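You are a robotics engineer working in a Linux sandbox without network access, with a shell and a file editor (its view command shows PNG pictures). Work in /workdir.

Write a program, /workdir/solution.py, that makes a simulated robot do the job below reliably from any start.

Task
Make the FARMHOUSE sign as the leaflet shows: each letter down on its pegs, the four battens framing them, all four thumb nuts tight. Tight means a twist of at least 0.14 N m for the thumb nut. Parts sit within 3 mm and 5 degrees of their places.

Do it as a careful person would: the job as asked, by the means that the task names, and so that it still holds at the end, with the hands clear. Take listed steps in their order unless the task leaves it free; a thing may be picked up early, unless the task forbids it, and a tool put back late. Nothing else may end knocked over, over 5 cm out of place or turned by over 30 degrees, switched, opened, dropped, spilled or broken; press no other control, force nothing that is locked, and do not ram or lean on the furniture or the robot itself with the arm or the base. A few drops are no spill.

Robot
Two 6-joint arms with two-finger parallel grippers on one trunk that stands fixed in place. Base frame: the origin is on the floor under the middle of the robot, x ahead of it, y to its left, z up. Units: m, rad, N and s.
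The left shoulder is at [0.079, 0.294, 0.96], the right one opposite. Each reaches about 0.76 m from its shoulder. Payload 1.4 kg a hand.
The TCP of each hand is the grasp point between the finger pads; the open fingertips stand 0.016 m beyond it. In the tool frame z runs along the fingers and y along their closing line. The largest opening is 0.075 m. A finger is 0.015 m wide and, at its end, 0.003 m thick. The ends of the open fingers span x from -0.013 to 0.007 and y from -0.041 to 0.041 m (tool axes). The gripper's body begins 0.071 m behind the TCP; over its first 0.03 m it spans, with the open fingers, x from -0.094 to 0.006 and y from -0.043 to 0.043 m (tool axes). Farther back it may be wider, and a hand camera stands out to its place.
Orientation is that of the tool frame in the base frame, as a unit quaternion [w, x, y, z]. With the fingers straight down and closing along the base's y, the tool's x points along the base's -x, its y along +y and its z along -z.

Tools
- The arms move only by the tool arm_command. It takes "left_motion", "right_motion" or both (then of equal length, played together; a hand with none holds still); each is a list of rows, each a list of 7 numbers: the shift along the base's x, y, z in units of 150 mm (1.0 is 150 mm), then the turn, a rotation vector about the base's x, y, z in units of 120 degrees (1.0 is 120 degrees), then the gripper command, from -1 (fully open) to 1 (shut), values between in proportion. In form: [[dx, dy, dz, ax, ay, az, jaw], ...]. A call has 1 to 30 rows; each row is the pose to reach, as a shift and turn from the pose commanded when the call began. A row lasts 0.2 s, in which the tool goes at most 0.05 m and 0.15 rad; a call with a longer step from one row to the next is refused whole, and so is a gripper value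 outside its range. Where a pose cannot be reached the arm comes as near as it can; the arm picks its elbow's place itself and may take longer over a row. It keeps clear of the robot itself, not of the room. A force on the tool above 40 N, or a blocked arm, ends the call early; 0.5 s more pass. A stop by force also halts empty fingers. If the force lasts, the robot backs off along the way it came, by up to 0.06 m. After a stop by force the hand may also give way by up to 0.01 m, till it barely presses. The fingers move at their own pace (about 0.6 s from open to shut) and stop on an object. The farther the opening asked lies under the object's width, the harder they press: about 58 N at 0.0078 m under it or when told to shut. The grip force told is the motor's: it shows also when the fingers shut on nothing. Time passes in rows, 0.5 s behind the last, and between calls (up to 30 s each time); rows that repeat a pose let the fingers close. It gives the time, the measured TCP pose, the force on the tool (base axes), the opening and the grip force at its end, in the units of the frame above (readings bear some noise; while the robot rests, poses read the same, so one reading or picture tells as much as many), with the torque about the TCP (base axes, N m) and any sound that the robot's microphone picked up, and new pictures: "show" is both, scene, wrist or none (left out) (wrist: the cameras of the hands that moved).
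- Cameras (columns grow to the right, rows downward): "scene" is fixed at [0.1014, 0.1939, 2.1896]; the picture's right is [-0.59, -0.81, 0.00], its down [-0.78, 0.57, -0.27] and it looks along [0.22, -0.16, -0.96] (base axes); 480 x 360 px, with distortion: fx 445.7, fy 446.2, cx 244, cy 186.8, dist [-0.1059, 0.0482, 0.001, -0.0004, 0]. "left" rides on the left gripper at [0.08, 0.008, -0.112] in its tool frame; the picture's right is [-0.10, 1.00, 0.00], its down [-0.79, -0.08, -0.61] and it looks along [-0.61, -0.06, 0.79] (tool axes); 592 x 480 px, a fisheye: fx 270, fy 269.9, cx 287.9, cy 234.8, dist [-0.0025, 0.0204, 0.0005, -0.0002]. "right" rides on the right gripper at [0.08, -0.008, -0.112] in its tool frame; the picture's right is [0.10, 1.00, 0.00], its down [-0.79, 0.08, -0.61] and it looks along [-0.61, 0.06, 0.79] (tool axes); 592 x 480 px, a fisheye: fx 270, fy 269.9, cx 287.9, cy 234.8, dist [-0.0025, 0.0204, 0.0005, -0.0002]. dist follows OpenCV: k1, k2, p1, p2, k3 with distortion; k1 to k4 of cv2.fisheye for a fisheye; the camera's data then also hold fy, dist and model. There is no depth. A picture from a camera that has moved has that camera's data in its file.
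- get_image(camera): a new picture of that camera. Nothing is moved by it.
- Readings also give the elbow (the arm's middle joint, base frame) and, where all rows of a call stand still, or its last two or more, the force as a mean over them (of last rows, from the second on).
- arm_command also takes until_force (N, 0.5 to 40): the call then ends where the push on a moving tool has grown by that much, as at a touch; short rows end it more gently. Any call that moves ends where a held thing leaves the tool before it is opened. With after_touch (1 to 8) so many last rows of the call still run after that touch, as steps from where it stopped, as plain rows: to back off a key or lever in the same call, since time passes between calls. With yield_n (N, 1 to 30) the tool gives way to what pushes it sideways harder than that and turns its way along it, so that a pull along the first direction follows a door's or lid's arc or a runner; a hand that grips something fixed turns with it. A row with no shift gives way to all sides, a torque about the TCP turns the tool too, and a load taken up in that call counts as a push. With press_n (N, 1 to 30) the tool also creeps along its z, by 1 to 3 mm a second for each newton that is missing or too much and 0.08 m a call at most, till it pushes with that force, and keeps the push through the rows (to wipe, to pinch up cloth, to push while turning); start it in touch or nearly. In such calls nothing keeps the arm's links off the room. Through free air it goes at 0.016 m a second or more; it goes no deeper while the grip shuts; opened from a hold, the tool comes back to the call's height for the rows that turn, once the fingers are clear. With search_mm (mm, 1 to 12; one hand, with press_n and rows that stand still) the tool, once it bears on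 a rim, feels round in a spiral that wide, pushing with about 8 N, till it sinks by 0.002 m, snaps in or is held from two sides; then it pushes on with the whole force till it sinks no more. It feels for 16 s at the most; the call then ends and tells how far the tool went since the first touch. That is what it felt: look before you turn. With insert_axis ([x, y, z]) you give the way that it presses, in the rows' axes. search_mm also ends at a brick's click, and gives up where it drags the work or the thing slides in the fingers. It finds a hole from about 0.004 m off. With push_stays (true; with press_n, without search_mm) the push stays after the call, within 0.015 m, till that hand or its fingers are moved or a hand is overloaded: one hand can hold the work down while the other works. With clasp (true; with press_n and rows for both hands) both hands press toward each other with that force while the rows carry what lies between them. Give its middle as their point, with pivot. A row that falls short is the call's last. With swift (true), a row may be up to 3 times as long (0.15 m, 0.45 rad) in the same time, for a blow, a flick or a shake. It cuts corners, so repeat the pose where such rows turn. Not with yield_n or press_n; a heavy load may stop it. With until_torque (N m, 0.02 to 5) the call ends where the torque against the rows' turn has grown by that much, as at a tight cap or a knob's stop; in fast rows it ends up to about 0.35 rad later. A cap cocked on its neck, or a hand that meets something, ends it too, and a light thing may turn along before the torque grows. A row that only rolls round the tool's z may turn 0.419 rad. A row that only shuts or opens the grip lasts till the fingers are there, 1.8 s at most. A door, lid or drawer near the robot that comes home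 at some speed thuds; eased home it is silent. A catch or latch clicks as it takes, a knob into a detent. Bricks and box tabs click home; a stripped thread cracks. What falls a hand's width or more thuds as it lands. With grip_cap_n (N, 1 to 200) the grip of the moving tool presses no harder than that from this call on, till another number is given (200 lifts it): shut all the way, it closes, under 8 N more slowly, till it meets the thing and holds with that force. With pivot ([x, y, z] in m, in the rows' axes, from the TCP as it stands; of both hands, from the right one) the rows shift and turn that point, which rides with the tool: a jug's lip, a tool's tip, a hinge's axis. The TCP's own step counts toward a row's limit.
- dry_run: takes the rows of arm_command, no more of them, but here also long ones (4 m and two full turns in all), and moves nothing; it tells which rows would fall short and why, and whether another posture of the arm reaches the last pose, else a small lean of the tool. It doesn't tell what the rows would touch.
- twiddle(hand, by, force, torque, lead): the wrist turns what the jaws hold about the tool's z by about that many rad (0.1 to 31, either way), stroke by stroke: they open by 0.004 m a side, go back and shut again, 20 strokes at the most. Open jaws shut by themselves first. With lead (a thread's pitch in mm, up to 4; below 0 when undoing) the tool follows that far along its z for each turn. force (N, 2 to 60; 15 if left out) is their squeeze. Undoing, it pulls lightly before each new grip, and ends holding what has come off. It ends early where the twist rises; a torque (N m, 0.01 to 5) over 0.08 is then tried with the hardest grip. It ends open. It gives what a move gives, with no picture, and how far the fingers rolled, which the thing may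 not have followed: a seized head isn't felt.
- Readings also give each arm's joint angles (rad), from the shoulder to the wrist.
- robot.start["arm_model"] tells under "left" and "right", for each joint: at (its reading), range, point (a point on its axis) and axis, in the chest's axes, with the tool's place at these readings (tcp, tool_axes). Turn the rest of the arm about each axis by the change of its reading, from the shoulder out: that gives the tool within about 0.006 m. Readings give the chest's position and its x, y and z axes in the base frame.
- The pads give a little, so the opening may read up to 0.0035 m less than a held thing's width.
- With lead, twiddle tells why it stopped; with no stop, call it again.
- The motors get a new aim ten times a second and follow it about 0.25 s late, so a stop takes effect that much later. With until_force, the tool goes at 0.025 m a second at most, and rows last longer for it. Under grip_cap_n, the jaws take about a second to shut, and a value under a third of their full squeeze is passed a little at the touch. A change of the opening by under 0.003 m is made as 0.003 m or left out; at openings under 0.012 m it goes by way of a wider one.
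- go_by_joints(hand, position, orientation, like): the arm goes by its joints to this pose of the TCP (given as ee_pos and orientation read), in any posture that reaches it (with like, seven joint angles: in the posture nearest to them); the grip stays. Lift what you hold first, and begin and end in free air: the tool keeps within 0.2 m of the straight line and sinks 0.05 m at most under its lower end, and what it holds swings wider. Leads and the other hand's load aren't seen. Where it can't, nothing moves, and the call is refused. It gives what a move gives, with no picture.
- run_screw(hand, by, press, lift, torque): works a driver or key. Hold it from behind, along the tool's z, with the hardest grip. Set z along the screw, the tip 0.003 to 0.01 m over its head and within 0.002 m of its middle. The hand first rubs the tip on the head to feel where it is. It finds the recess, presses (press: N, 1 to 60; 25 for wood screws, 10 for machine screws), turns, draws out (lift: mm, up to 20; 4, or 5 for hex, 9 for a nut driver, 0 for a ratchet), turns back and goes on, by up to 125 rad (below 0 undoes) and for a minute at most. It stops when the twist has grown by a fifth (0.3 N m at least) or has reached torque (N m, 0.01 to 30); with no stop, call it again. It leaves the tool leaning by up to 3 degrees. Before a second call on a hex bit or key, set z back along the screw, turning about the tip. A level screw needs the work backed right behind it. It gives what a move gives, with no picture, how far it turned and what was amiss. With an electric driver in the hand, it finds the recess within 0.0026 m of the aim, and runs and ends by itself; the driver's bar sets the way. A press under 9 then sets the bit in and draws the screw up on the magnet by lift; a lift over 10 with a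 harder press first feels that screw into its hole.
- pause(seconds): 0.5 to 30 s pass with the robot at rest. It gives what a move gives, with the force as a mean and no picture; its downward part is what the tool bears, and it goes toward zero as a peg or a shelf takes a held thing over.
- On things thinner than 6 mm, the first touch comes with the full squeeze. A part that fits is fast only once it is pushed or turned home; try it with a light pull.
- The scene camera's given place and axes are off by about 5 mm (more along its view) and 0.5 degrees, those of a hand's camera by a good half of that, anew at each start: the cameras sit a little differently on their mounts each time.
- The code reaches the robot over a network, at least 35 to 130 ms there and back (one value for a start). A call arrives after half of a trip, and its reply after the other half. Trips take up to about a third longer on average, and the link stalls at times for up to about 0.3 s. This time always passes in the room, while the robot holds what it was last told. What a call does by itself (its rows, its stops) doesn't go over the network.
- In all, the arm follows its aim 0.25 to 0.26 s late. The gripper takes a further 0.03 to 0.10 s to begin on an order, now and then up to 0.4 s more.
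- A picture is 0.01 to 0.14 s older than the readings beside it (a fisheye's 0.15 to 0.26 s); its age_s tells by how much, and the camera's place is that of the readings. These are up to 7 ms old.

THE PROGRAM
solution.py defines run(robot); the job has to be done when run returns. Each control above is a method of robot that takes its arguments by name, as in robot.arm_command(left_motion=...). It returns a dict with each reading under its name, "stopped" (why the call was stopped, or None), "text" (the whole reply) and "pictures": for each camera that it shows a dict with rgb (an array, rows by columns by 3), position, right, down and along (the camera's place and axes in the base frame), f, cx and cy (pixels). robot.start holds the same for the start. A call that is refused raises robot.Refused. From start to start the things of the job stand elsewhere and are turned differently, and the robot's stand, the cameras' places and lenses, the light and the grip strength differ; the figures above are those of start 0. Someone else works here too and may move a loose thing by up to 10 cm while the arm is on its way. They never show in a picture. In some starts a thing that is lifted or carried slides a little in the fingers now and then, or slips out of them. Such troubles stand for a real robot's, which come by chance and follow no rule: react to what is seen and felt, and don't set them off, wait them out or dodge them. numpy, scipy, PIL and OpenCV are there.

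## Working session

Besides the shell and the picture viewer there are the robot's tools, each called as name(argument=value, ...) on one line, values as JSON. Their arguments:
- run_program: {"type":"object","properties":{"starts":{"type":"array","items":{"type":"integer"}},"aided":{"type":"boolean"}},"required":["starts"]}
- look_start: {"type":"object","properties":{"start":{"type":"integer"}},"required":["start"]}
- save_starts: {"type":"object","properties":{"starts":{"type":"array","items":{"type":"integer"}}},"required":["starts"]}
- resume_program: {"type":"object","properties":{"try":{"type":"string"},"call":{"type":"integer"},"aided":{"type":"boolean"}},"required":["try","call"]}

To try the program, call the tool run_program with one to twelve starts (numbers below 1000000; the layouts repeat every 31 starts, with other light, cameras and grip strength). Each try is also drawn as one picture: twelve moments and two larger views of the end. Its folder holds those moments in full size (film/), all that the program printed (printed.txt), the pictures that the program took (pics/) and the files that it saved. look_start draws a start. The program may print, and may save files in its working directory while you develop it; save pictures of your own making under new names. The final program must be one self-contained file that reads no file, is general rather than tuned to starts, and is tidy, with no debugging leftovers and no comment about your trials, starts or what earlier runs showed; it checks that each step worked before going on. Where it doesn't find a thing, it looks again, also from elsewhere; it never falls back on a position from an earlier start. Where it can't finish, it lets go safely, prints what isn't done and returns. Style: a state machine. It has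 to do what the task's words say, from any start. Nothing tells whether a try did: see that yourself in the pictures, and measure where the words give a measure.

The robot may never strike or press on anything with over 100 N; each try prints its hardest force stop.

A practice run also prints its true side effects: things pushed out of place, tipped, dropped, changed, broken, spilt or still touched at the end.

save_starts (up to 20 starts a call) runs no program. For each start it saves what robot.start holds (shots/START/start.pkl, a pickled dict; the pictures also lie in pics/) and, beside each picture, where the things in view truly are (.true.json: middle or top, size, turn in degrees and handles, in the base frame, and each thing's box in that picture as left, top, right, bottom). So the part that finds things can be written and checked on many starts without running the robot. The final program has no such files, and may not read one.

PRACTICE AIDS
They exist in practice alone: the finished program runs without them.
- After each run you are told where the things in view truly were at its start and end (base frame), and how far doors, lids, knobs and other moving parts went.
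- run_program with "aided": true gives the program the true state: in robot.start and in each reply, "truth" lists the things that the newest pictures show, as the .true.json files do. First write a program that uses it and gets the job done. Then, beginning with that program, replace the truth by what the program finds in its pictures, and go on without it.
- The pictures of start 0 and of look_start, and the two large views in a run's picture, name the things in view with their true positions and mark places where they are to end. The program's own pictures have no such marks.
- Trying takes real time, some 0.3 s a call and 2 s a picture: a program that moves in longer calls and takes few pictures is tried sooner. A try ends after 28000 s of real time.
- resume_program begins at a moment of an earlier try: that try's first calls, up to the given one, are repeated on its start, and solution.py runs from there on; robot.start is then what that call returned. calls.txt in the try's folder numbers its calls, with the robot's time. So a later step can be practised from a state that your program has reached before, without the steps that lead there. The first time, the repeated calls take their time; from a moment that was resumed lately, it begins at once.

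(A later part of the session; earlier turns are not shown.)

```bash
cd /workdir; wc src/*; cat src/p1_geometry.py src/p5_robot.py
```

```text
   139    678   4480 src/p1_geometry.py
   343   2349  16556 src/p2_shapes.py
   169   1095   8697 src/p3_view.py
   273   1946  14237 src/p4_find.py
   345   1987  16377 src/p5_robot.py
   513   3751  26948 src/p6_plan.py
   158    921   7947 src/p7_cell.py
   531   2969  26158 src/p8_job.py
  2471  15696 121400 total
"""Builds the FARMHOUSE sign: nine letters, two short battens, two long battens, four thumb nuts.

Every part is found in the hand cameras' pictures, measured again in the fingers and steered onto
its pegs or studs against the board as the same picture shows it. Lengths are in metres and angles
in radians; the shapes of the parts are written in millimetres.
"""
import cv2
import numpy as np
from numpy.linalg import norm

MM = 0.001
DEG = np.pi / 180
UP = np.array([0.0, 0.0, 1.0])
SIDES = ("left", "right")


# ---------------------------------------------------------------- rigid motions

def turn(vector):
    return cv2.Rodrigues(np.asarray(vector, float))[0]


def turn_vector(R):
    w = np.array([R[2, 1] - R[1, 2], R[0, 2] - R[2, 0], R[1, 0] - R[0, 1]]) / 2
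    sine, cosine = norm(w), (np.trace(R) - 1) / 2
    if cosine < -0.99:
        return cv2.Rodrigues(R)[0].ravel()
    return w * (np.arctan2(sine, cosine) / sine if sine > 1e-12 else 1.0)


def frame(R=None, at=None):
    M = np.eye(4)
    if R is not None:
        M[:3, :3] = R
    if at is not None:
        M[:3, 3] = at
    return M


def shift(x=0.0, y=0.0, z=0.0):
    return frame(at=(x, y, z))


def flat(x, y, z, yaw):
    return frame(turn(UP * yaw), (x, y, z))


def small(d):
    """The motion for six numbers: a shift and a turn vector."""
    return frame(turn(d[3:6]), d[:3])


def six(M):
    return np.r_[M[:3, 3], turn_vector(M[:3, :3])]


def inverse(M):
    return frame(M[:3, :3].T, -M[:3, :3].T @ M[:3, 3])


def apply(M, points):
    return np.asarray(points) @ M[:3, :3].T + M[:3, 3]


def between(A, B, share):
    R = turn(share * turn_vector(B[:3, :3] @ A[:3, :3].T)) @ A[:3, :3]
    return frame(R, A[:3, 3] + share * (B[:3, 3] - A[:3, 3]))


def yaw_of(M):
    return np.arctan2(M[1, 0], M[0, 0])


def tilt_of(M):
    return np.arccos(np.clip(M[2, 2], -1, 1))


def wrap(angle):
    return (angle + np.pi) % (2 * np.pi) - np.pi


def unit(v):
    return v / (norm(v, axis=-1, keepdims=True) + 1e-12)


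def quaternion(R):
    v = turn_vector(R)
    return [float(a) for a in np.r_[np.cos(norm(v) / 2), unit(v) * np.sin(norm(v) / 2)]]


# ---------------------------------------------------------------- the arm's links

DOWN = np.diag([-1.0, 1.0, -1.0])
JOINT_AXES = np.array([[0, 0, 1], [0, 1, 0], [0, 1, 0], [0, 1, 0], [1, 0, 0], [0, 0, 1]], float)
JOINT_POINTS = np.array([[60, 0, 0], [80, 0, 0], [80, 0, 264], [325, 0, 324], [325, 0, 250], [325, 0, 250]]) * MM
TOOL_AT_ZERO = frame(DOWN, np.array([281, 0, 83.7]) * MM)
SHOULDER = {"left": np.array([0, 0.3, 0.96]), "right": np.array([0, -0.3, 0.96])}
UPPER_ARM, FOREARM, WRIST = 0.264, np.hypot(0.245, 0.06), 0.074
ELBOW_STRAIGHT = -np.arctan2(0.245, 0.06)
JOINT_LOW = np.array([-1.9, -1.0, ELBOW_STRAIGHT + 0.3, -177.5 * DEG, -87.5 * DEG, -117.5 * DEG])
JOINT_HIGH = np.array([1.9, 1.9, 1.3, -2.5 * DEG, 87.5 * DEG, 117.5 * DEG])


def forward(side, q, with_jacobian=False):
    M = frame(at=SHOULDER[side])
    axes, points = [], []
    for axis, point, angle in zip(JOINT_AXES, JOINT_POINTS, q):
        axes.append(M[:3, :3] @ axis)
        points.append(apply(M, point))
        R = turn(axis * angle)
        M = M @ frame(R, point - R @ point)
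    M = M @ TOOL_AT_ZERO
    if not with_jacobian:
        return M
    return M, np.vstack([np.cross(axes, M[:3, 3] - np.array(points)).T, np.transpose(axes)])


def backward(side, M):
    """The joint angles of a tool pose, elbow up; beyond its reach the arm is taken as stretched."""
    R = M[:3, :3] @ DOWN
    wrist = M[:3, 3] - SHOULDER[side] + R @ (JOINT_POINTS[5] - TOOL_AT_ZERO[:3, 3]) - JOINT_POINTS[0]
    swing = np.arctan2(wrist[1], wrist[0])
    Q = turn(-swing * UP) @ R
    pitch = np.arctan2(Q[0, 2], Q[2, 2])
    x = np.hypot(wrist[0], wrist[1]) - 0.02 + WRIST * np.sin(pitch)
    z = wrist[2] + WRIST * np.cos(pitch)
    a, b = UPPER_ARM, FOREARM
    d = np.clip(np.hypot(x, z), 0.05, a + b - 1e-9)
    shoulder = np.arctan2(x, z) - np.arccos((a * a + d * d - b * b) / (2 * a * d))
    elbow = np.pi - np.arccos((a * a + b * b - d * d) / (2 * a * b)) + ELBOW_STRAIGHT
    return np.array([swing, shoulder, elbow, pitch - shoulder - elbow,
                     -np.arcsin(np.clip(Q[1, 2], -1, 1)), np.arctan2(Q[1, 0], Q[1, 1])])


def pointing(yaw, pitch=0.0, lean=0.0):
    """Fingers down, the camera looking toward yaw; pitch lifts the fingers that way, lean sideways."""
    return turn(UP * yaw) @ turn([0, -pitch, 0]) @ turn([lean, 0, 0]) @ DOWN


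# ---------------------------------------------------------------- where the arms truly are

PLAY = np.array([6, 29, 15, 21, 18, 14]) * 1e-3
SAG = np.array([0, 5, 3, -1, 0, 0]) * 1e-3
BACKLASH = np.array([3.2, 2, 0.5, 3, 3.4, 3.2]) * 1e-3
FLEX = np.array([0, 45, 0, 94, 88, 0]) * 1e-3
STIFFNESS = np.array([80, 80, 80, 10, 10, 10.0])
MODEL_DOUBT = np.diag(np.square([0.8 * MM] * 3 + [0.003] * 3))
FULL_OPENING = 0.075


class Calibration:
    """A Kalman filter over the board's pose and, for each arm, the errors of its readings.

    An arm has six numbers each for joint offsets, the tool's seat, backlash and flex.
    """

    def __init__(self):
        arm = np.r_[np.zeros(12), BACKLASH, FLEX]
        doubt = np.r_[[0.02] * 3, [0.06] * 3, [1.5 * MM] * 3, [0.006] * 3, [0.001] * 6, [0.02] * 6]
        self.state = np.r_[0.45, 0, 0.748, -np.pi / 2, arm, arm]
        self.covariance = np.diag(np.square(np.r_[0.2, 0.2, 0.01, 0.3, doubt, doubt]))

    @staticmethod
    def place(side):
        start = 4 + 24 * SIDES.index(side)
        return slice(start, start + 24)

    @property
    def board(self):
        return flat(*self.state[:4])

    @staticmethod
    def weight_levers(side, q):
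        M, J = forward(side, q, True)
        centre = M[:3, :3] @ [-0.044, 0, -0.1]
        return -(J[:3] + np.cross(J[3:].T, centre).T)[2]

    def terms(self, side):
        return self.state[self.place(side)].reshape(4, 6)

    def true_joints(self, side, q, way):
        offsets, _, backlash, flex = self.terms(side)
        return q + offsets - backlash * way + flex * self.weight_levers(side, q + offsets)

    def read_joints(self, side, q, way):
        offsets, _, backlash, flex = self.terms(side)
        return q - offsets + backlash * way - flex * self.weight_levers(side, q)

    def predict(self, side, q, way):
        """The tool's pose, and how its pose against the board changes with the state."""
        true = self.true_joints(side, q, way)
        M, J = forward(side, true, True)
        M = M @ small(self.terms(side)[1])
        to_tool = np.kron(np.eye(2), M[:3, :3].T)
        J = to_tool @ J
        H = np.zeros((6, len(self.state)))
        H[:3, :3] = -M[:3, :3].T
        H[:, 3] = -to_tool @ np.r_[np.cross(UP, M[:3, 3] - self.state[:3]), UP]
        H[:, self.place(side)] = np.c_[J, np.eye(6), -J * way, J * self.weight_levers(side, true)]
        return M, H

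    def doubt(self, side, q, way):
        H = self.predict(side, q, way)[1]
        return H @ self.covariance @ H.T + MODEL_DOUBT

    def loosen_board(self, amount):
        self.covariance[[0, 1, 3], [0, 1, 3]] += np.square([amount, amount, amount / 0.3])

    def update(self, side, q, way, on_board, information):
        """Takes in the tool's pose as it was seen in the board's frame."""
        noise = np.linalg.inv(information + np.eye(6)) + MODEL_DOUBT
        before = self.state.copy()
        for _ in range(3):
            M, H = self.predict(side, q, way)
            surprise = six(inverse(M) @ self.board @ on_board) + H @ (self.state - before)
            gain = self.covariance @ H.T @ np.linalg.inv(H @ self.covariance @ H.T + noise)
            self.state = before + gain @ surprise
        self.covariance -= gain @ H @ self.covariance
        self.covariance = (self.covariance + self.covariance.T) / 2
        drifting = np.arange(6) + self.place(side).start
        self.covariance[drifting, drifting] += 0.0002 ** 2
        self.loosen_board(0.05 * MM)


class Arm:
    """One arm. Friction holds each joint back by its play, so commands lead the joint by as much."""

    def __init__(self, side, calibration, reply):
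        self.side, self.calibration = side, calibration
        self.outward = -1 if side == "left" else 1
        self.mount, self.gains = None, None
        self.play = {1: PLAY - SAG, -1: PLAY + SAG}
        self.read(reply)
        self.command = self.q.copy()
        self.jaw = -1.0
        self.in_step = False
        self.refused = []

    def read(self, reply):
        q = np.array(reply[self.side + "_joint angles"])[[0, 1, 3, 4, 5, 6]] - np.array([0, 0, 1, 1, 1, 0]) * np.pi / 2
        self.q = q * ([-1, 1, 1, 1, 1, 1] if self.side == "left" else [1, 1, 1, 1, -1, -1])
        self.opening = reply[self.side + "_opening"]
        self.twist = reply[self.side + "_moment"][2]

    @property
    def way(self):
        return np.tanh(2 * (self.command - self.q) / PLAY)

    @property
    def joints(self):
        return self.calibration.true_joints(self.side, self.q, self.way)

    @property
    def seat(self):
        return small(self.calibration.terms(self.side)[1])

    @property
    def tool(self):
        return self.tool_at(self.joints)

    def tool_at(self, joints):
        """The tool's pose in the board's frame."""
        return inverse(self.calibration.board) @ forward(self.side, joints) @ self.seat

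    def joints_for(self, tool):
        return backward(self.side, self.calibration.board @ tool @ inverse(self.seat))

    def offset(self, point):
        """The level way from the arm's first axis to a point, in the board's frame."""
        return (point - apply(inverse(self.calibration.board), SHOULDER[self.side] + JOINT_POINTS[0])) * [1, 1, 0]

    def within_reach(self, tool):
        """The pose, drawn toward the shoulder as far as the elbow needs."""
        for _ in range(20):
            if self.joints_for(tool)[2] > JOINT_LOW[2] - 0.05:
                break
            tool = shift(*(-2 * MM * unit(self.offset(tool[:3, 3])))) @ tool
        return tool

    def room(self, joints):
        """How far the joints keep from their ends, in radians."""
        q = joints - self.calibration.terms(self.side)[0]
        return min((q - JOINT_LOW - PLAY).min(), (JOINT_HIGH - PLAY - q).min())

    def plays(self, joints):
        """The leads that move the joints up and down; the shoulder's grow with the arm's reach."""
        load = np.array([1, 1 - 0.36 * joints[2], 1, 1, 1, 1])
        return self.play[1] * load, -self.play[-1] * load

    def commands_for(self, path, push=None):
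        """Commands that take the true joints along a path; push is a force to add at its end."""
        aim, command, commands = self.joints, self.command.copy(), []
        travel = np.abs(path - aim).max(0)
        present = np.clip(self.command - self.q, -1.4 * PLAY, 1.4 * PLAY) * (travel < 0.02)
        resting = (travel <= 0.001) & ((np.arange(6) == 2) | (push is not None))
        command = np.where(resting, self.q + np.mean(self.plays(aim), 0), command)
        self.last_way = np.zeros(6)
        for joints in path:
            way = np.sign(joints - aim) * (np.abs(joints - aim) > 0.001)
            up, down = self.plays(joints)
            lead = np.where(way > 0, np.maximum(up, present), np.minimum(down, present))
            command = np.where(way != 0, self.calibration.read_joints(self.side, joints, way) + lead, command)
            aim = np.where(way != 0, joints, aim)
            self.last_way = np.where(way != 0, way, self.last_way)
            commands.append(command)
        if push is not None:
            commands += [command + share * self.strain(np.r_[push, 0, 0, 0]) for share in (0.33, 0.67, 1)]
        return list(np.clip(commands, JOINT_LOW - [0, 0, 0.15, 0, 0, 0], JOINT_HIGH))

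    def strain(self, wrench):
        """What a force and a torque at the tool, in the board's axes, add to the joints' commands."""
        return self.rates(self.tool[:3, 3]).T @ wrench / STIFFNESS

    def rates(self, point):
        """How a point that rides with the tool shifts and turns for each joint, in the board's axes."""
        M, J = forward(self.side, self.joints, True)
        board = self.calibration.board
        lever = apply(board, point) - M[:3, 3]
        return np.kron(np.eye(2), board[:3, :3].T) @ np.r_[J[:3] + np.cross(J[3:].T, lever).T, J[3:]]

    def line(self, start, goal, step=0.012):
        """The true joint angles along a straight move of the tool."""
        size = max(norm(goal[:3, 3] - start[:3, 3]), 0.3 * norm(six(inverse(start) @ goal)[3:]))
        return [self.joints_for(between(start, goal, share)) for share in np.linspace(0, 1, int(size / step) + 2)[1:]]

    def learn_play(self, before):
        for way, lead in zip((1, -1), self.plays(self.q)):
            sure = (self.last_way == way) & (way * (self.q - before) > 0.004)
            ratio = np.clip((self.command - self.q) / lead, 0.4, 1.6)
            self.play[way] = np.where(sure, self.play[way] * (0.9 + 0.1 * ratio), self.play[way])


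class Trouble(Exception):
    """A step did not work."""


class Body:
    """The robot: moves the arms along paths of true joint angles and takes pictures."""

    def __init__(self, robot):
        self.robot = robot
        self.calibration = Calibration()
        self.arms = {side: Arm(side, self.calibration, robot.start) for side in SIDES}

    def read(self, reply):
        for arm in self.arms.values():
            arm.read(reply)
        return reply

    def take_command(self, arm):
        """Rows count from the commanded pose, which only a move by joints states outright."""
        M = forward(arm.side, np.clip(arm.q, JOINT_LOW, JOINT_HIGH))
        for rise in (0.01, 0.04):
            goal = shift(z=rise) @ M
            try:
                self.robot.go_by_joints(hand=arm.side, position=goal[:3, 3].tolist(), orientation=quaternion(goal[:3, :3]))
            except self.robot.Refused:
                continue
            arm.command, arm.in_step = backward(arm.side, goal), True
            break
        self.read(self.robot.pause(seconds=0.5))

    @staticmethod
    def rows(arm, commands, jaw):
        origin = forward(arm.side, arm.command)
        poses = [forward(arm.side, command) for command in commands]
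        return [[*((M[:3, 3] - origin[:3, 3]) / 0.15).tolist(),
                 *(turn_vector(M[:3, :3] @ origin[:3, :3].T) / (120 * DEG)).tolist(), float(jaw)] for M in poses]

    def send(self, commands, **options):
        """Plays equally long lists of joint commands, by arm."""
        steps = {arm: [arm.command] for arm in commands}
        for index in range(len(next(iter(commands.values())))):
            size = 0
            for arm, own in commands.items():
                A, B = forward(arm.side, steps[arm][-1]), forward(arm.side, own[index])
                size = max(size, norm(B[:3, 3] - A[:3, 3]) / 0.045, norm(six(inverse(A) @ B)[3:]) / 0.135)
            for arm, own in commands.items():
                steps[arm] += list(np.linspace(steps[arm][-1], own[index], int(size) + 2)[1:])
        for first in range(1, len(next(iter(steps.values()))), 22):
            batch = {arm: own[first:first + 22] for arm, own in steps.items()}
            self.play({arm: self.rows(arm, own, arm.jaw) for arm, own in batch.items()},
                      {arm: own[-1] for arm, own in batch.items()}, **options)

    def play(self, rows, ends, **options):
        """Plays rows, by arm, that end at the given joint commands."""
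        reply = self.read(self.robot.arm_command(**{arm.side + "_motion": own for arm, own in rows.items()}, **options))
        short = bool(reply["stopped"]) or "short" in reply["text"]
        for arm, end in ends.items():
            arm.command = arm.q.copy() if short else end
            arm.in_step &= not short
        if short:
            raise Trouble("the move ended early: " + (reply["stopped"] or "out of reach"))

    def follow(self, paths, push=None, free=True):
        """Takes arms along paths of true joint angles, together, and lets them come to rest."""
        for arm, path in paths.items():
            if path[-1][2] < ELBOW_STRAIGHT + 0.01:
                raise Trouble("the way is out of reach")
            if not arm.in_step:
                self.take_command(arm)
        before = {arm: arm.q for arm in paths}
        commands = {arm: arm.commands_for(path, push) for arm, path in paths.items()}
        length = max(map(len, commands.values())) + 2
        self.send({arm: own + own[-1:] * (length - len(own)) for arm, own in commands.items()})
        if free and push is None:
            for arm in paths:
                arm.learn_play(before[arm])

    def move(self, goals, step=0.012, **options):
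        """Moves tools, by arm, straight to their poses."""
        starts = {arm: arm.tool for arm in goals}
        goals = {arm: arm.within_reach(goal) for arm, goal in goals.items()}
        size = max(max(norm(goals[arm][:3, 3] - M[:3, 3]), 0.3 * norm(six(inverse(M) @ goals[arm])[3:]))
                   for arm, M in starts.items())
        shares = np.linspace(0, 1, int(size / step) + 2)[1:]
        self.follow({arm: [arm.joints_for(between(M, goals[arm], share)) for share in shares]
                     for arm, M in starts.items()}, **options)

    def settle(self, goals, tolerance):
        """Moves tools to their poses, again where the readings show them off."""
        for _ in range(3):
            self.move(goals, 0.007)
            goals = {arm: goal for arm, goal in goals.items() if norm(arm.tool[:3, 3] - goal[:3, 3]) > tolerance}
            if not goals:
                break

    def stir(self, arms, force, twist):
        """Lets tools that bear on something push once round sideways, and twist to and fro."""
        wrenches = [np.r_[force * np.cos(angle), force * np.sin(angle), 0, 0, 0, twist * np.sin(2 * angle + force)]
                    for angle in np.arange(0, 391, 30) * DEG] + [np.zeros(6)]
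        self.send({arm: [arm.command + arm.strain(wrench) for wrench in wrenches] for arm in arms})

    def draw(self, arm, way, push):
        """Pushes with a tool, and moves it along a way while it keeps pushing."""
        strain = arm.strain(np.r_[push, 0, 0, 0])
        pressing = [arm.command + share * strain for share in (0.33, 0.67, 1, 1)]
        commands = arm.commands_for(np.array(arm.line(arm.tool, shift(*way) @ arm.tool, 0.005)))
        self.send({arm: pressing + [command + strain for command in commands + commands[-1:]]})

    def stroke(self, arm, path, opening, squeeze):
        """Opens the fingers, swings along a path of true joint angles, grips and swings back."""
        commands = arm.commands_for(np.array(path + path[-2::-1]))
        out, back = commands[:len(path)], commands[len(path):]
        rows = (self.rows(arm, [arm.command] + out + out[-1:], 1 - 2 * opening / FULL_OPENING)
                + self.rows(arm, out[-1:] + back + back[-1:], 1.0))
        arm.jaw = 1.0
        self.play({arm: rows}, {arm: back[-1]}, swift=True, grip_cap_n=squeeze)

    def allows(self, arm, tool):
        """Whether the robot would go to a pose without meeting itself; notes a pose that it would not."""
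        joints = arm.joints_for(tool)
        commands = np.linspace(arm.command, self.calibration.read_joints(arm.side, joints, 0), 6)[1:]
        reply = self.robot.dry_run(**{arm.side + "_motion": self.rows(arm, commands, arm.jaw)})
        short = "5" in reply.get(arm.side + " hand would fall short", "").split("(")[0]
        if short:
            arm.refused.append(joints)
        return not short

    def relax(self, arms):
        """Takes the push out of arms, so that they stay where they are when the fingers let go."""
        self.send({arm: [arm.q + np.mean(arm.plays(arm.q), 0)] * 2 for arm in arms})

    def jaws(self, openings):
        for arm, opening in openings.items():
            arm.jaw = float(np.clip(1 - 2 * opening / FULL_OPENING, -1, 1))
        self.send({arm: [arm.command] * 3 for arm in openings}, grip_cap_n=200)

    def look(self, arm):
        picture = self.robot.get_image(camera=arm.side)["pictures"][arm.side]
        if arm.mount is None:
            self.find_fingers(arm, picture)
        return View(picture, arm.tool, arm.mount, arm.opening, np.ones(3) if arm.gains is None else arm.gains)

    @staticmethod
    def find_fingers(arm, picture):
        """Takes the camera's place on the hand from the outline of the fingers."""
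        mount = nominal_mount(arm.side)
        view = View(picture, np.eye(4), mount, arm.opening, np.ones(3))
        prior = np.diag(1 / np.square([5 * MM] * 3 + [1e-5] * 3))
        fit = view.align(finger_edges(arm.opening), inverse(mount), prior, (14, 8, 4, 2, 2))
        arm.mount = inverse(fit.pose) if fit.share > 0.6 else mount
```

```bash
cd /workdir; cat src/p8_job.py
```

```text
# ---------------------------------------------------------------- the job

ENGAGE = {"letter": PEG_HEIGHT, "short batten": STUD_HEIGHT, "long batten": STUD_HEIGHT - LONG.height / 2,
          "nut": STUD_HEIGHT - LONG.height}
TOLERANCE = 1.1 * MM
MOST_FAILURES, MOST_TROUBLES = 12, 90
STROKE_OPENING = NUT.WIDTH + 16 * MM
LOOSE_TURNS, TWIST = 4.2, 0.27


class Job:
    """The state machine: each state is a method that returns the next one."""

    def __init__(self, robot):
        self.robot = robot
        self.cell = Cell(robot)
        self.body, self.table, self.planner = self.cell.body, self.cell.table, self.cell.planner
        self.plan = self.pull = None
        self.attempts, self.pinned, self.grasps = 0, set(), {}
        self.aims, self.origins = {}, {}
        self.troubles = self.surveys = 0

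    def run(self, state):
        while state:
            try:
                state = state()
            except (Trouble, self.robot.Refused) as trouble:
                print(f"{state.__name__}: {trouble}")
                self.troubles += 1
                state = self.recover if self.troubles < MOST_TROUBLES + 10 else None

    def wake(self):
        """Finds the board with each hand's camera."""
        for arm in self.cell.arms:
            self.body.take_command(arm)
            for x, y in ((0.33, 0.15), (0.4, 0.1), (0.28, 0.1)):
                if self.cell.see(arm).tied:
                    break
                self.cell.travel({arm: inverse(self.cell.calibration.board)
                                  @ frame(pointing(0), (x, -y * arm.outward, 0.97))})
            else:
                print("The board is not in sight.")
                return self.finish
        return self.calibrate

    def calibrate(self):
        """Looks at the board in several postures, which tells how far each arm's readings are off."""
        for arm in self.cell.arms:
            side = arm.outward
            for x, distance, yaw in ((0.18, 0.28, 0), (0.2, 0.22, 55), (0.12, 0.2, -30), (0.18, 0.2, 90)):
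                self.cell.look_at(arm, (side * x, -0.01, 0), distance, (90 + side * yaw) * DEG)
        return self.survey

    def survey(self):
        """Looks over the table until no part is missing, each time from other places."""
        aside = 0.045 * (self.surveys > 0) * np.array([np.cos(2.4 * self.surveys), np.sin(2.4 * self.surveys), 0])
        self.surveys += 1
        for spots, wanted in ((SURVEY[:6], self.table.parts), (SURVEY[6:], self.table.open_parts())):
            for arm in self.cell.arms[::-1]:
                for x, y in spots:
                    spot = aside + (arm.outward * x, y, MAT_Z)
                    view = any(part.pose is None for part in wanted) and self.cell.look_at(arm, spot, 0.22)
                    if view:
                        self.table.search(view, spot, 0.14)
        for part in self.table.open_parts():
            part.failures += 3 * (part.pose is None)
        return self.choose

    def seek(self):
        """Looks for the missing parts where they were last seen, then everywhere."""
        for part in self.table.missing():
            for distance, yaw in ((0.26, None), (0.22, 30 * DEG), (0.22, 150 * DEG)):
                if part.pose is None and part.last_seen is not None:
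                    spot = np.r_[part.last_seen[:2], MAT_Z]
                    arm = min(self.cell.arms, key=lambda arm: -arm.outward * spot[0])
                    view = self.cell.look_at(arm, spot, distance, yaw)
                    for floor in (MAT_Z, 8 * MM):
                        if view and part.pose is None:
                            self.table.search(view, spot, 0.15, floor)
            part.last_seen = None
        return self.survey if any(part.pose is None for part in self.table.open_parts()) else self.choose

    def choose(self):
        """Picks the next part of the present step and plans its way."""
        parts = self.table.open_parts()
        if self.troubles > MOST_TROUBLES or any(part.failures > MOST_FAILURES for part in parts):
            return self.finish
        if not parts:
            return self.tighten
        known = [part for part in parts if part.pose is not None]
        if len(known) < len(parts):
            return self.seek
        for part in known:
            part.pose = resting(part.shape, part.pose)
        if known[0].shape is NUT:
            return self.choose_nut
        known.sort(key=lambda part: part.pose[1, 3] if part.shape is LONG else abs(PLACES[part.shape][0][0, 3]))
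        for part in known:
            self.plan = self.planner.direct(part, part.pose)
            if self.plan and self.plan.cost < 2 + part.failures:
                return self.vet
        self.plan = min(filter(None, map(self.planner.plan, known)), key=lambda plan: plan.cost, default=None)
        return self.vet if self.plan else self.doubt

    def doubt(self):
        """Has the parts for which no way was found sought and measured anew."""
        for part in self.table.open_parts():
            part.failures += 3
            part.forget()
        return self.choose

    def choose_nut(self):
        """Picks the nut that lies nearest to a free stud, and plans its way once it is known how it lies."""
        def distance(part):
            return min(norm(place[:2, 3] - part.pose[:2, 3]) for place in self.table.free_places(NUT))

        part = min(self.table.open_parts(), key=lambda part: distance(part) + 0.05 * part.failures)
        self.plan = Plan(part, {}, part.pose, None, 0)
        self.pull = self.planner.pull(part)
        if self.pull:
            return self.drag
        if not part.inspected:
            return self.inspect
        self.plan = self.planner.plan(part)
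        if not self.plan:
            part.failures += 2
            part.forget()
        return self.vet if self.plan else self.choose

    def drag(self):
        """Draws a nut that lies out of reach nearer, with a finger hooked over its far edge."""
        part = self.plan.part
        arm, tool, way = self.pull
        planned = part.pose[:3, 3]
        self.cell.travel({arm: shift(z=HOVER) @ tool})
        self.body.jaws({arm: 0.0})
        view = self.cell.locate(part, [arm])[arm]
        miss = (resting(NUT, part.pose, view.eye)[:3, 3] - planned) * [1, 1, 0]
        if norm(miss) > 12 * MM:
            raise Trouble("the thumb nut lies otherwise than planned")
        aim = shift(*miss) @ tool @ view.to_arm
        self.body.settle({arm: shift(z=12 * MM) @ aim}, 3 * MM)
        self.body.move({arm: shift(z=-2 * MM) @ aim}, 0.004, free=False)
        self.body.draw(arm, way, -3 * UP)
        self.body.move({arm: shift(z=HOVER + 10 * MM) @ arm.tool}, 0.01, free=False)
        part.pose = shift(*(0.7 * way)) @ part.pose
        part.failures += 1
        part.forget()
        return self.choose

    def inspect(self):
        """Looks at a nut from several sides till it is plain which way up it lies."""
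        part, sights, total, clearest = self.plan.part, [], 0, (0, None)
        for _ in range(4):
            arm, tool = self.planner.side_view(part, sights) or (None, None)
            if arm is None:
                break
            self.cell.travel({arm: tool})
            self.body.jaws({arm: STROKE_OPENING})
            view = self.cell.see(arm)
            sights.append(unit(view.eye - part.pose[:3, 3]))
            fits = fit_nut_all_ways(view, part.pose[:3, 3], self.table.solids(but=part))
            closeness = max(fit.closeness for fit in fits)
            if closeness > 0.5:
                axes, likeness = np.array([fit.pose[:3, 2] for fit in fits]), np.array([nut_likeness(view, fit) for fit in fits])
                end_on = abs(axes[likeness.argmax()] @ sights[-1]) > 0.8
                weight = ramp(closeness, 0.5, 0.75) ** 2 * (0.1 if end_on else 1)
                total = total + weight * (likeness + 0.08 * axes @ part.laid_axis)
                clearest = max(clearest, (weight, fits), key=lambda pair: pair[0])
                if total.max() > total[axes @ axes[total.argmax()] < np.cos(45 * DEG)].max() + 0.15:
                    break
            elif not clearest[1] and len(sights) > 1:
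                raise Lost(part)
        if clearest[1]:
            part.pose = resting(NUT, clearest[1][total.argmax()].pose)
        part.inspected = True
        return self.choose

    def vet(self):
        """Has the robot confirm that it can take the plan's poses."""
        plan = self.plan
        for arm, hold in plan.holds.items():
            for tool in (plan.part.pose @ hold.coming, plan.goal @ hold.tool):
                if not self.body.allows(arm, tool) or not self.body.allows(arm, shift(z=HOVER) @ tool):
                    return self.choose
        return self.approach

    def approach(self):
        """Brings the open hands over the part and measures it from there."""
        part, holds = self.plan.part, self.plan.holds
        planned = part.pose
        self.cell.travel({arm: shift(z=HOVER) @ planned @ hold.coming for arm, hold in holds.items()})
        self.body.jaws({arm: hold.opening for arm, hold in holds.items()})
        for height in (19 * MM, 0):
            views = self.cell.locate(part, holds, just_seen=part.shape is NUT and not height)
            if part.shape is NUT:
                part.pose = frame(planned[:3, :3], part.pose[:3, 3])
            for arm, hold in holds.items():
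                if height:
                    self.cell.check_neighbours(views[arm], part)
                change = six(inverse(planned @ hold.coming) @ part.pose @ hold.coming)
                if norm(change[:3]) > 12 * MM or norm(change[3:]) > 10 * DEG:
                    raise Trouble(f"the {part.shape.name} lies otherwise than planned")
            self.aims = {arm: shift(z=height) @ part.pose @ hold.coming @ views[arm].to_arm for arm, hold in holds.items()}
            self.body.settle(self.aims, 2.5 * MM + height / 4)
        return self.grip

    def grip(self):
        """Shuts the fingers, lifts the part a little and measures how it sits in them."""
        part, holds = self.plan.part, self.plan.holds
        pressed = {arm: shift(z=-2 * MM) @ self.aims[arm] for arm, hold in holds.items() if hold.pressed}
        if pressed:
            self.body.move(pressed, 0.003, push=-3 * UP)
        aims = self.aims | {arm: shift(z=arm.tool[2, 3] - aim[2, 3]) @ aim for arm, aim in pressed.items()}
        misses = {arm: six(inverse(aims[arm]) @ arm.tool) * [1, 0, 1, 0, 1, 0] for arm in holds}
        self.origins = self.aims
        self.body.jaws(dict.fromkeys(holds, 0.0))
        if any(abs(arm.opening - hold.width) > 8 * MM for arm, hold in holds.items()):
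            raise Trouble(f"the fingers missed the {part.shape.name}")
        self.cell.load = part
        self.cell.held = {arm: inverse(hold.tool @ small(misses[arm])) for arm, hold in holds.items()}
        self.body.move({arm: shift(z=25 * MM) @ arm.tool for arm in holds}, 0.01, free=False)
        self.attempts, self.pinned = 0, set()
        return self.carry

    def sight_load(self):
        """Measures the held part, and keeps for each arm the tool's pose in that part's frame."""
        cell = self.cell
        views = cell.locate(cell.load, list(cell.held), IN_HAND)
        self.grasps = {arm: inverse(cell.held[arm]) @ view.to_arm for arm, view in views.items()}

    def tools_for(self, pose):
        return {arm: pose @ grasp for arm, grasp in self.grasps.items()}

    def carry(self):
        """Takes the part over its goal."""
        plan = self.plan
        self.sight_load()
        if any(np.isinf(self.planner.put_cost(arm, plan.part, plan.goal, inverse(grasp), arm.opening - 3 * MM, 1.5 * GIVE))
               for arm, grasp in self.cell.held.items()):
            raise Trouble(f"the {plan.part.shape.name} sits otherwise in the fingers than planned")
        self.take_over(shift(z=10 * MM + (0 if plan.place is None else ENGAGE[plan.part.shape.kind])) @ plan.goal)
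        return self.lay_down if plan.place is None else self.align

    def take_over(self, above):
        if len(self.grasps) == 1:
            self.cell.travel(self.tools_for(above))
            return
        height = STUD_HEIGHT + 18 * MM + LONG.height / 2
        for pose in (self.cell.load.pose, above):
            self.body.move(self.tools_for(shift(z=height - pose[2, 3]) @ pose), 0.012, free=False)

    def lay_down(self):
        """Sets the part down at its stop on the mat."""
        for height, push in ((6 * MM, None), (0, -1.5 * UP)):
            self.sight_load()
            self.body.move(self.tools_for(shift(z=height) @ self.plan.goal), 0.005, free=False, push=push)
        return self.release

    def holes(self, pose):
        """The lower ends of the held part's holes at a pose."""
        shape = self.plan.part.shape
        return apply(pose, at_height(shape.holes, 0 if shape is LONG else -shape.height / 2))

    def align(self):
        """Steers the holes over their pegs or studs, just above the tips."""
        part = self.plan.part
        stray = 0.4 * MM * np.clip(self.attempts - 1, 0, 3) if part.shape is NUT else 1.2 * MM * (self.attempts > 0)
        dither = stray * np.array([np.cos(2.4 * self.attempts), np.sin(2.4 * self.attempts)])
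        tips = shift(*dither, ENGAGE[part.shape.kind]) @ self.plan.goal
        for step in range(6):
            self.sight_load()
            steer = self.steer_one if len(self.grasps) == 1 else self.steer_two
            if steer(tips, TOLERANCE + 0.25 * MM * max(step - 1, 0)):
                break
        else:
            self.sight_load()
        return self.engage if part.shape is NUT else self.insert

    def steer_one(self, tips, tolerance):
        """Corrects one hand so that its shoulder alone will lower the holes onto the tips; True if they are there."""
        (arm,), pose = self.grasps, self.plan.part.pose
        holes = self.holes(pose)
        rates = arm.rates(holes.mean(0))
        slope = rates[:3, 1] / rates[2, 1]
        errors = self.holes(tips) - holes
        height = -errors[:, 2].mean()
        misses = (errors + slope * height)[:, :2]
        worst = norm(misses, axis=1).max()
        if not 1.5 * MM < height < 7 * MM or worst > 5 * MM or np.ptp(errors[:, 2]) > 2.5 * MM:
            self.body.move(self.tools_for(shift(*(slope * 4 * MM)) @ tips), 0.003)
        elif worst > tolerance:
            wanted = np.r_[misses.mean(0), wrap(yaw_of(tips) - yaw_of(pose))]
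            rates = np.r_[rates[:2] - np.outer(slope[:2], rates[2]), rates[5:]]
            self.body.follow({arm: [arm.joints + np.r_[0, 0, 0, np.linalg.solve(rates[:, 3:], 0.8 * wanted)]]})
        else:
            return True
        return False

    def steer_two(self, tips, tolerance):
        """Corrects the hands whose end of a long batten is not on its stud yet; True if those ends are over the tips."""
        pose = self.plan.part.pose
        errors = self.holes(shift(z=4 * MM) @ tips) - self.holes(pose)
        loose = {arm: errors[self.cell.end_of(arm, pose)] for arm in self.grasps if arm not in self.pinned}
        if all(norm(error[:2]) < tolerance and abs(error[2]) < 2.5 * MM for error in loose.values()):
            return True
        self.body.move({arm: shift(*error) @ arm.tool for arm, error in loose.items()}, 0.003, free=False)
        return False

    def press_on(self, arms, beyond=0.0):
        """Lowers the holes onto the tips and presses lightly; gives the tools' poses for holes at the tips."""
        over = self.tools_for(shift(z=ENGAGE[self.plan.part.shape.kind]) @ self.plan.goal)
        paths = {}
        for arm in arms:
            drop = min(over[arm][2, 3] - arm.tool[2, 3], -0.5 * MM) - beyond
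            rate = arm.rates(self.holes(self.plan.part.pose).mean(0))[2, 1]
            paths[arm] = (list(np.linspace(arm.joints, arm.joints + np.eye(6)[1] * drop / rate, 4)[1:])
                          if len(over) == 1 else arm.line(arm.tool, shift(z=drop) @ arm.tool, 0.002))
        self.body.follow(paths, push=-5 * UP)
        return over

    def insert(self):
        """Presses the holes onto their pins, stirring where they stand on the tips."""
        loose = [arm for arm in self.grasps if arm not in self.pinned]
        over = self.press_on(loose)
        for force in (0, 1.5, 2.2):
            if force:
                self.body.stir(loose, force, 0.12 * force * (len(over) == 1))
            self.pinned |= {arm for arm in loose if arm.tool[2, 3] < over[arm][2, 3] - 4.5 * MM}
            loose = [arm for arm in loose if arm not in self.pinned]
            if not loose:
                return self.seat
        return self.retry

    def seat(self):
        """Pushes the part down along its pins, and eases it where it catches."""
        home = self.tools_for(self.plan.goal)
        high = list(home)
        for force in (0, 2, 3.2):
            if force:
                self.body.move({arm: shift(z=2 * MM) @ arm.tool for arm in high}, 0.003, push=-2.5 * UP)
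                self.body.stir(high, force, 0)
            self.body.move({arm: home[arm] for arm in high}, 0.004, push=-5 * UP)
            high = [arm for arm, tool in home.items() if arm.tool[2, 3] > tool[2, 3] + 4 * MM]
            if not high:
                return self.release
        self.pinned = set()
        return self.retry

    def engage(self):
        """Sets the nut over its stud. Where it comes to stand on the tip, that tells how it sits in the fingers."""
        cell, part = self.cell, self.plan.part
        (arm,) = self.grasps
        self.press_on([arm], 2 * MM)
        for force in (0, 1.5):
            if force:
                self.body.stir([arm], force, 0)
            view = cell.locate(part, [arm], IN_HAND)[arm]
            miss = part.pose[:3, 3] - self.plan.place[:3, 3]
            if miss[2] < ENGAGE["nut"] - 2.5 * MM:
                self.grasps = {arm: inverse(cell.held[arm]) @ view.to_arm}
                return self.start_thread if norm(miss[:2]) < 4 * MM else self.retry
        if miss[2] > ENGAGE["nut"] - 0.8 * MM:
            sight = part.pose[:3, 3] - view.eye
            depth = max(ENGAGE["nut"] - miss[2], -4 * MM)
            cell.held[arm] = inverse(view.tool) @ shift(*(sight * depth / sight[2])) @ part.pose
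        return self.retry

    def start_thread(self):
        """Gives the nut a first turn under a light push."""
        cell, plan = self.cell, self.plan
        (arm, grasp), = self.grasps.items()
        path = self.planner.swing(arm, plan.place, grasp, arm.tool[2, 3] - 3 * MM, NUT_YAW)
        self.body.follow({arm: path[::-1]}, free=False)
        self.body.relax([arm])
        plan.part.pose = plan.part.place = plan.place
        cell.held, cell.load = {}, None
        return self.run_down

    def strokes(self, arm, part, turns, squeeze):
        """Turns a nut stroke by stroke, with a grip so light that it slips once the nut is seated."""
        path = self.planner.stroke(arm, part.place)
        for _ in range(max(round(turns * 2 * np.pi / max(path[-1][5] - path[0][5], 1)), 1)):
            self.body.stroke(arm, path, STROKE_OPENING, squeeze)
            if arm.opening < NUT.WIDTH - 5 * MM:
                raise Lost(part)
        self.body.jaws({arm: STROKE_OPENING})
        return path

    def run_down(self):
        """Runs the nut down to just above the batten, so that the frame stays level for the other nuts."""
        (arm,) = self.grasps
        self.strokes(arm, self.plan.part, LOOSE_TURNS, 15)
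        self.body.move({arm: shift(z=HOVER) @ arm.tool}, 0.01)
        self.cell.calibration.loosen_board(1 * MM)
        return self.choose

    def tighten(self):
        """Runs the next nut home and tightens it; each is gone over again once the others are tight."""
        loose = [part for part in self.table.parts if part.shape is NUT and part.rounds < 2 and part.failures <= MOST_FAILURES]
        if not loose:
            return self.finish
        part = min(loose, key=lambda part: (part.rounds, part.place[0, 3] * (-1) ** part.rounds))
        self.plan = Plan(part, {}, part.place, part.place, 0)
        arm = max(self.cell.arms, key=lambda arm: arm.outward * part.place[0, 3])
        path = self.planner.stroke(arm, part.place)
        start = arm.tool_at(path[:5][-1 if part.rounds else 0])
        self.cell.travel({arm: shift(z=HOVER) @ start})
        self.body.jaws({arm: STROKE_OPENING})
        self.body.move({arm: start @ self.cell.see(arm).to_arm}, 0.007)
        for turns in (0, 0.7, 1.3) if part.rounds else (1.9, 0.7, 1.3, 2):
            if turns:
                self.body.follow({arm: path[:1]}, free=False)
                path = self.strokes(arm, part, turns, 25)
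                self.body.follow({arm: path[:5]}, free=False)
            if self.wrench(arm, part.place, max(-arm.twist, 0.11) + TWIST):
                part.rounds += 1
                break
        else:
            part.failures += 3
        self.body.move({arm: shift(z=HOVER) @ arm.tool}, 0.01)
        self.cell.calibration.loosen_board(1 * MM)
        return self.tighten

    def wrench(self, arm, place, twist):
        """Turns a nut on with the hardest grip, in small steps; True if the wrist comes to bear that twist."""
        self.body.jaws({arm: 0.0})
        start, step = arm.q[5], 0.035
        while arm.twist < twist and start - arm.q[5] < 1.1 and step < 0.3:
            before = arm.q[5]
            turning = np.linalg.solve(arm.rates(place[:3, 3]), [0, 0, 0, 0, 0, -step])
            self.body.send({arm: [arm.command + turning] * 2})
            step = 0.035 + (before - arm.q[5]) * (1.5 if arm.twist < twist - TWIST / 2 else 0.6)
        reached = arm.twist >= twist
        self.body.relax([arm])
        self.body.jaws({arm: STROKE_OPENING})
        return reached

    def retry(self):
        """Lifts the holes that have not gone on back over the tips."""
        over = self.tools_for(shift(z=ENGAGE[self.plan.part.shape.kind] + 9 * MM) @ self.plan.goal)
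        self.body.move({arm: tool for arm, tool in over.items() if arm not in self.pinned}, 0.005, free=False)
        self.attempts += 1
        if self.attempts > 7:
            raise Trouble(f"the {self.plan.part.shape.name} does not go onto its pins")
        return self.align

    def release(self):
        """Lets go and draws the hands up."""
        cell, arms = self.cell, list(self.cell.held)
        self.body.relax(arms)
        self.body.jaws({arm: min(arm.opening + 8 * MM, FULL_OPENING) for arm in arms})
        cell.load.pose = self.plan.goal
        cell.load, cell.held = None, {}
        self.body.move({arm: shift(z=HOVER) @ arm.tool for arm in arms}, 0.01)
        return self.check

    def check(self):
        """Measures where the part has come to lie."""
        part, goal = self.plan.part, self.plan.goal
        part.failures += self.plan.place is None
        if part.shape is NUT:
            part.pose, part.inspected, part.laid_axis = resting(NUT, goal), False, goal[:3, 2]
            return self.choose
        self.cell.locate(part, self.plan.holds)
        self.cell.calibration.loosen_board(0.5 * MM)
        if self.plan.place is not None:
            if norm((self.holes(part.pose) - self.holes(goal)) * [1, 1, 0.6], axis=1).max() > 2.5 * MM:
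                raise Trouble(f"the {part.shape.name} is not down on its place")
            part.pose, part.place = goal, self.plan.place
        return self.choose

    def recover(self):
        """Frees the hands after a step that did not work."""
        cell = self.cell
        if self.plan:
            self.plan.part.failures += 1
            self.planner.tried += [(arm.side, aim) for arm, aim in self.aims.items()]
        self.aims = {}
        if cell.held and min(arm.opening for arm in cell.held) > 8 * MM:
            return self.put_back if self.origins else self.set_down
        return self.let_go

    def put_back(self):
        """Takes a part that is still in the fingers back to where it was picked up."""
        origins, self.origins = self.origins, {}
        self.body.move({arm: shift(z=HOVER) @ arm.tool for arm in origins}, 0.01, free=False)
        if len(origins) == 1:
            self.cell.travel({arm: shift(z=20 * MM) @ tool for arm, tool in origins.items()})
        else:
            self.body.move({arm: shift(z=HOVER + 20 * MM) @ tool for arm, tool in origins.items()}, free=False)
        self.body.move({arm: shift(z=-2 * MM) @ tool for arm, tool in origins.items()}, 0.004, free=False)
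        return self.let_go

    def set_down(self):
        """Lowers a part that cannot be taken back onto whatever lies under it."""
        cell = self.cell
        held, cell.held = cell.held, {}
        drop = MAT_Z - min(apply(arm.tool @ grasp, cell.load.shape.rim)[:, 2].min() for arm, grasp in held.items())
        self.body.move({arm: shift(z=drop) @ arm.tool for arm in held}, 0.005, free=False)
        return self.let_go

    def let_go(self):
        """Opens the fingers and draws the hands up; what they held has to be found again."""
        cell = self.cell
        busy = [arm for arm in cell.arms if arm not in cell.parked]
        if cell.load:
            cell.load.pose = frame(at=np.mean([arm.tool[:3, 3] for arm in busy], 0))
            cell.load.forget()
        cell.load, cell.held = None, {}
        for arm in busy:
            if arm.jaw > 0.9:
                self.body.relax([arm])
                self.body.jaws({arm: min(arm.opening + 10 * MM, FULL_OPENING)})
        for arm in busy:
            if arm.tool[2, 3] < 60 * MM:
                self.body.move({arm: shift(z=HOVER) @ arm.tool})
        return self.choose

    def finish(self):
        """Clears the hands and tells what is not done."""
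        for arm in self.cell.arms:
            self.cell.park(arm)
        left = [part.shape.name for part in self.table.parts if part.place is None or part.shape is NUT and not part.rounds]
        print("Not done: " + ", ".join(left) if left else "The sign is finished.")
        return None


def run(robot):
    job = Job(robot)
    job.run(job.wake)
```

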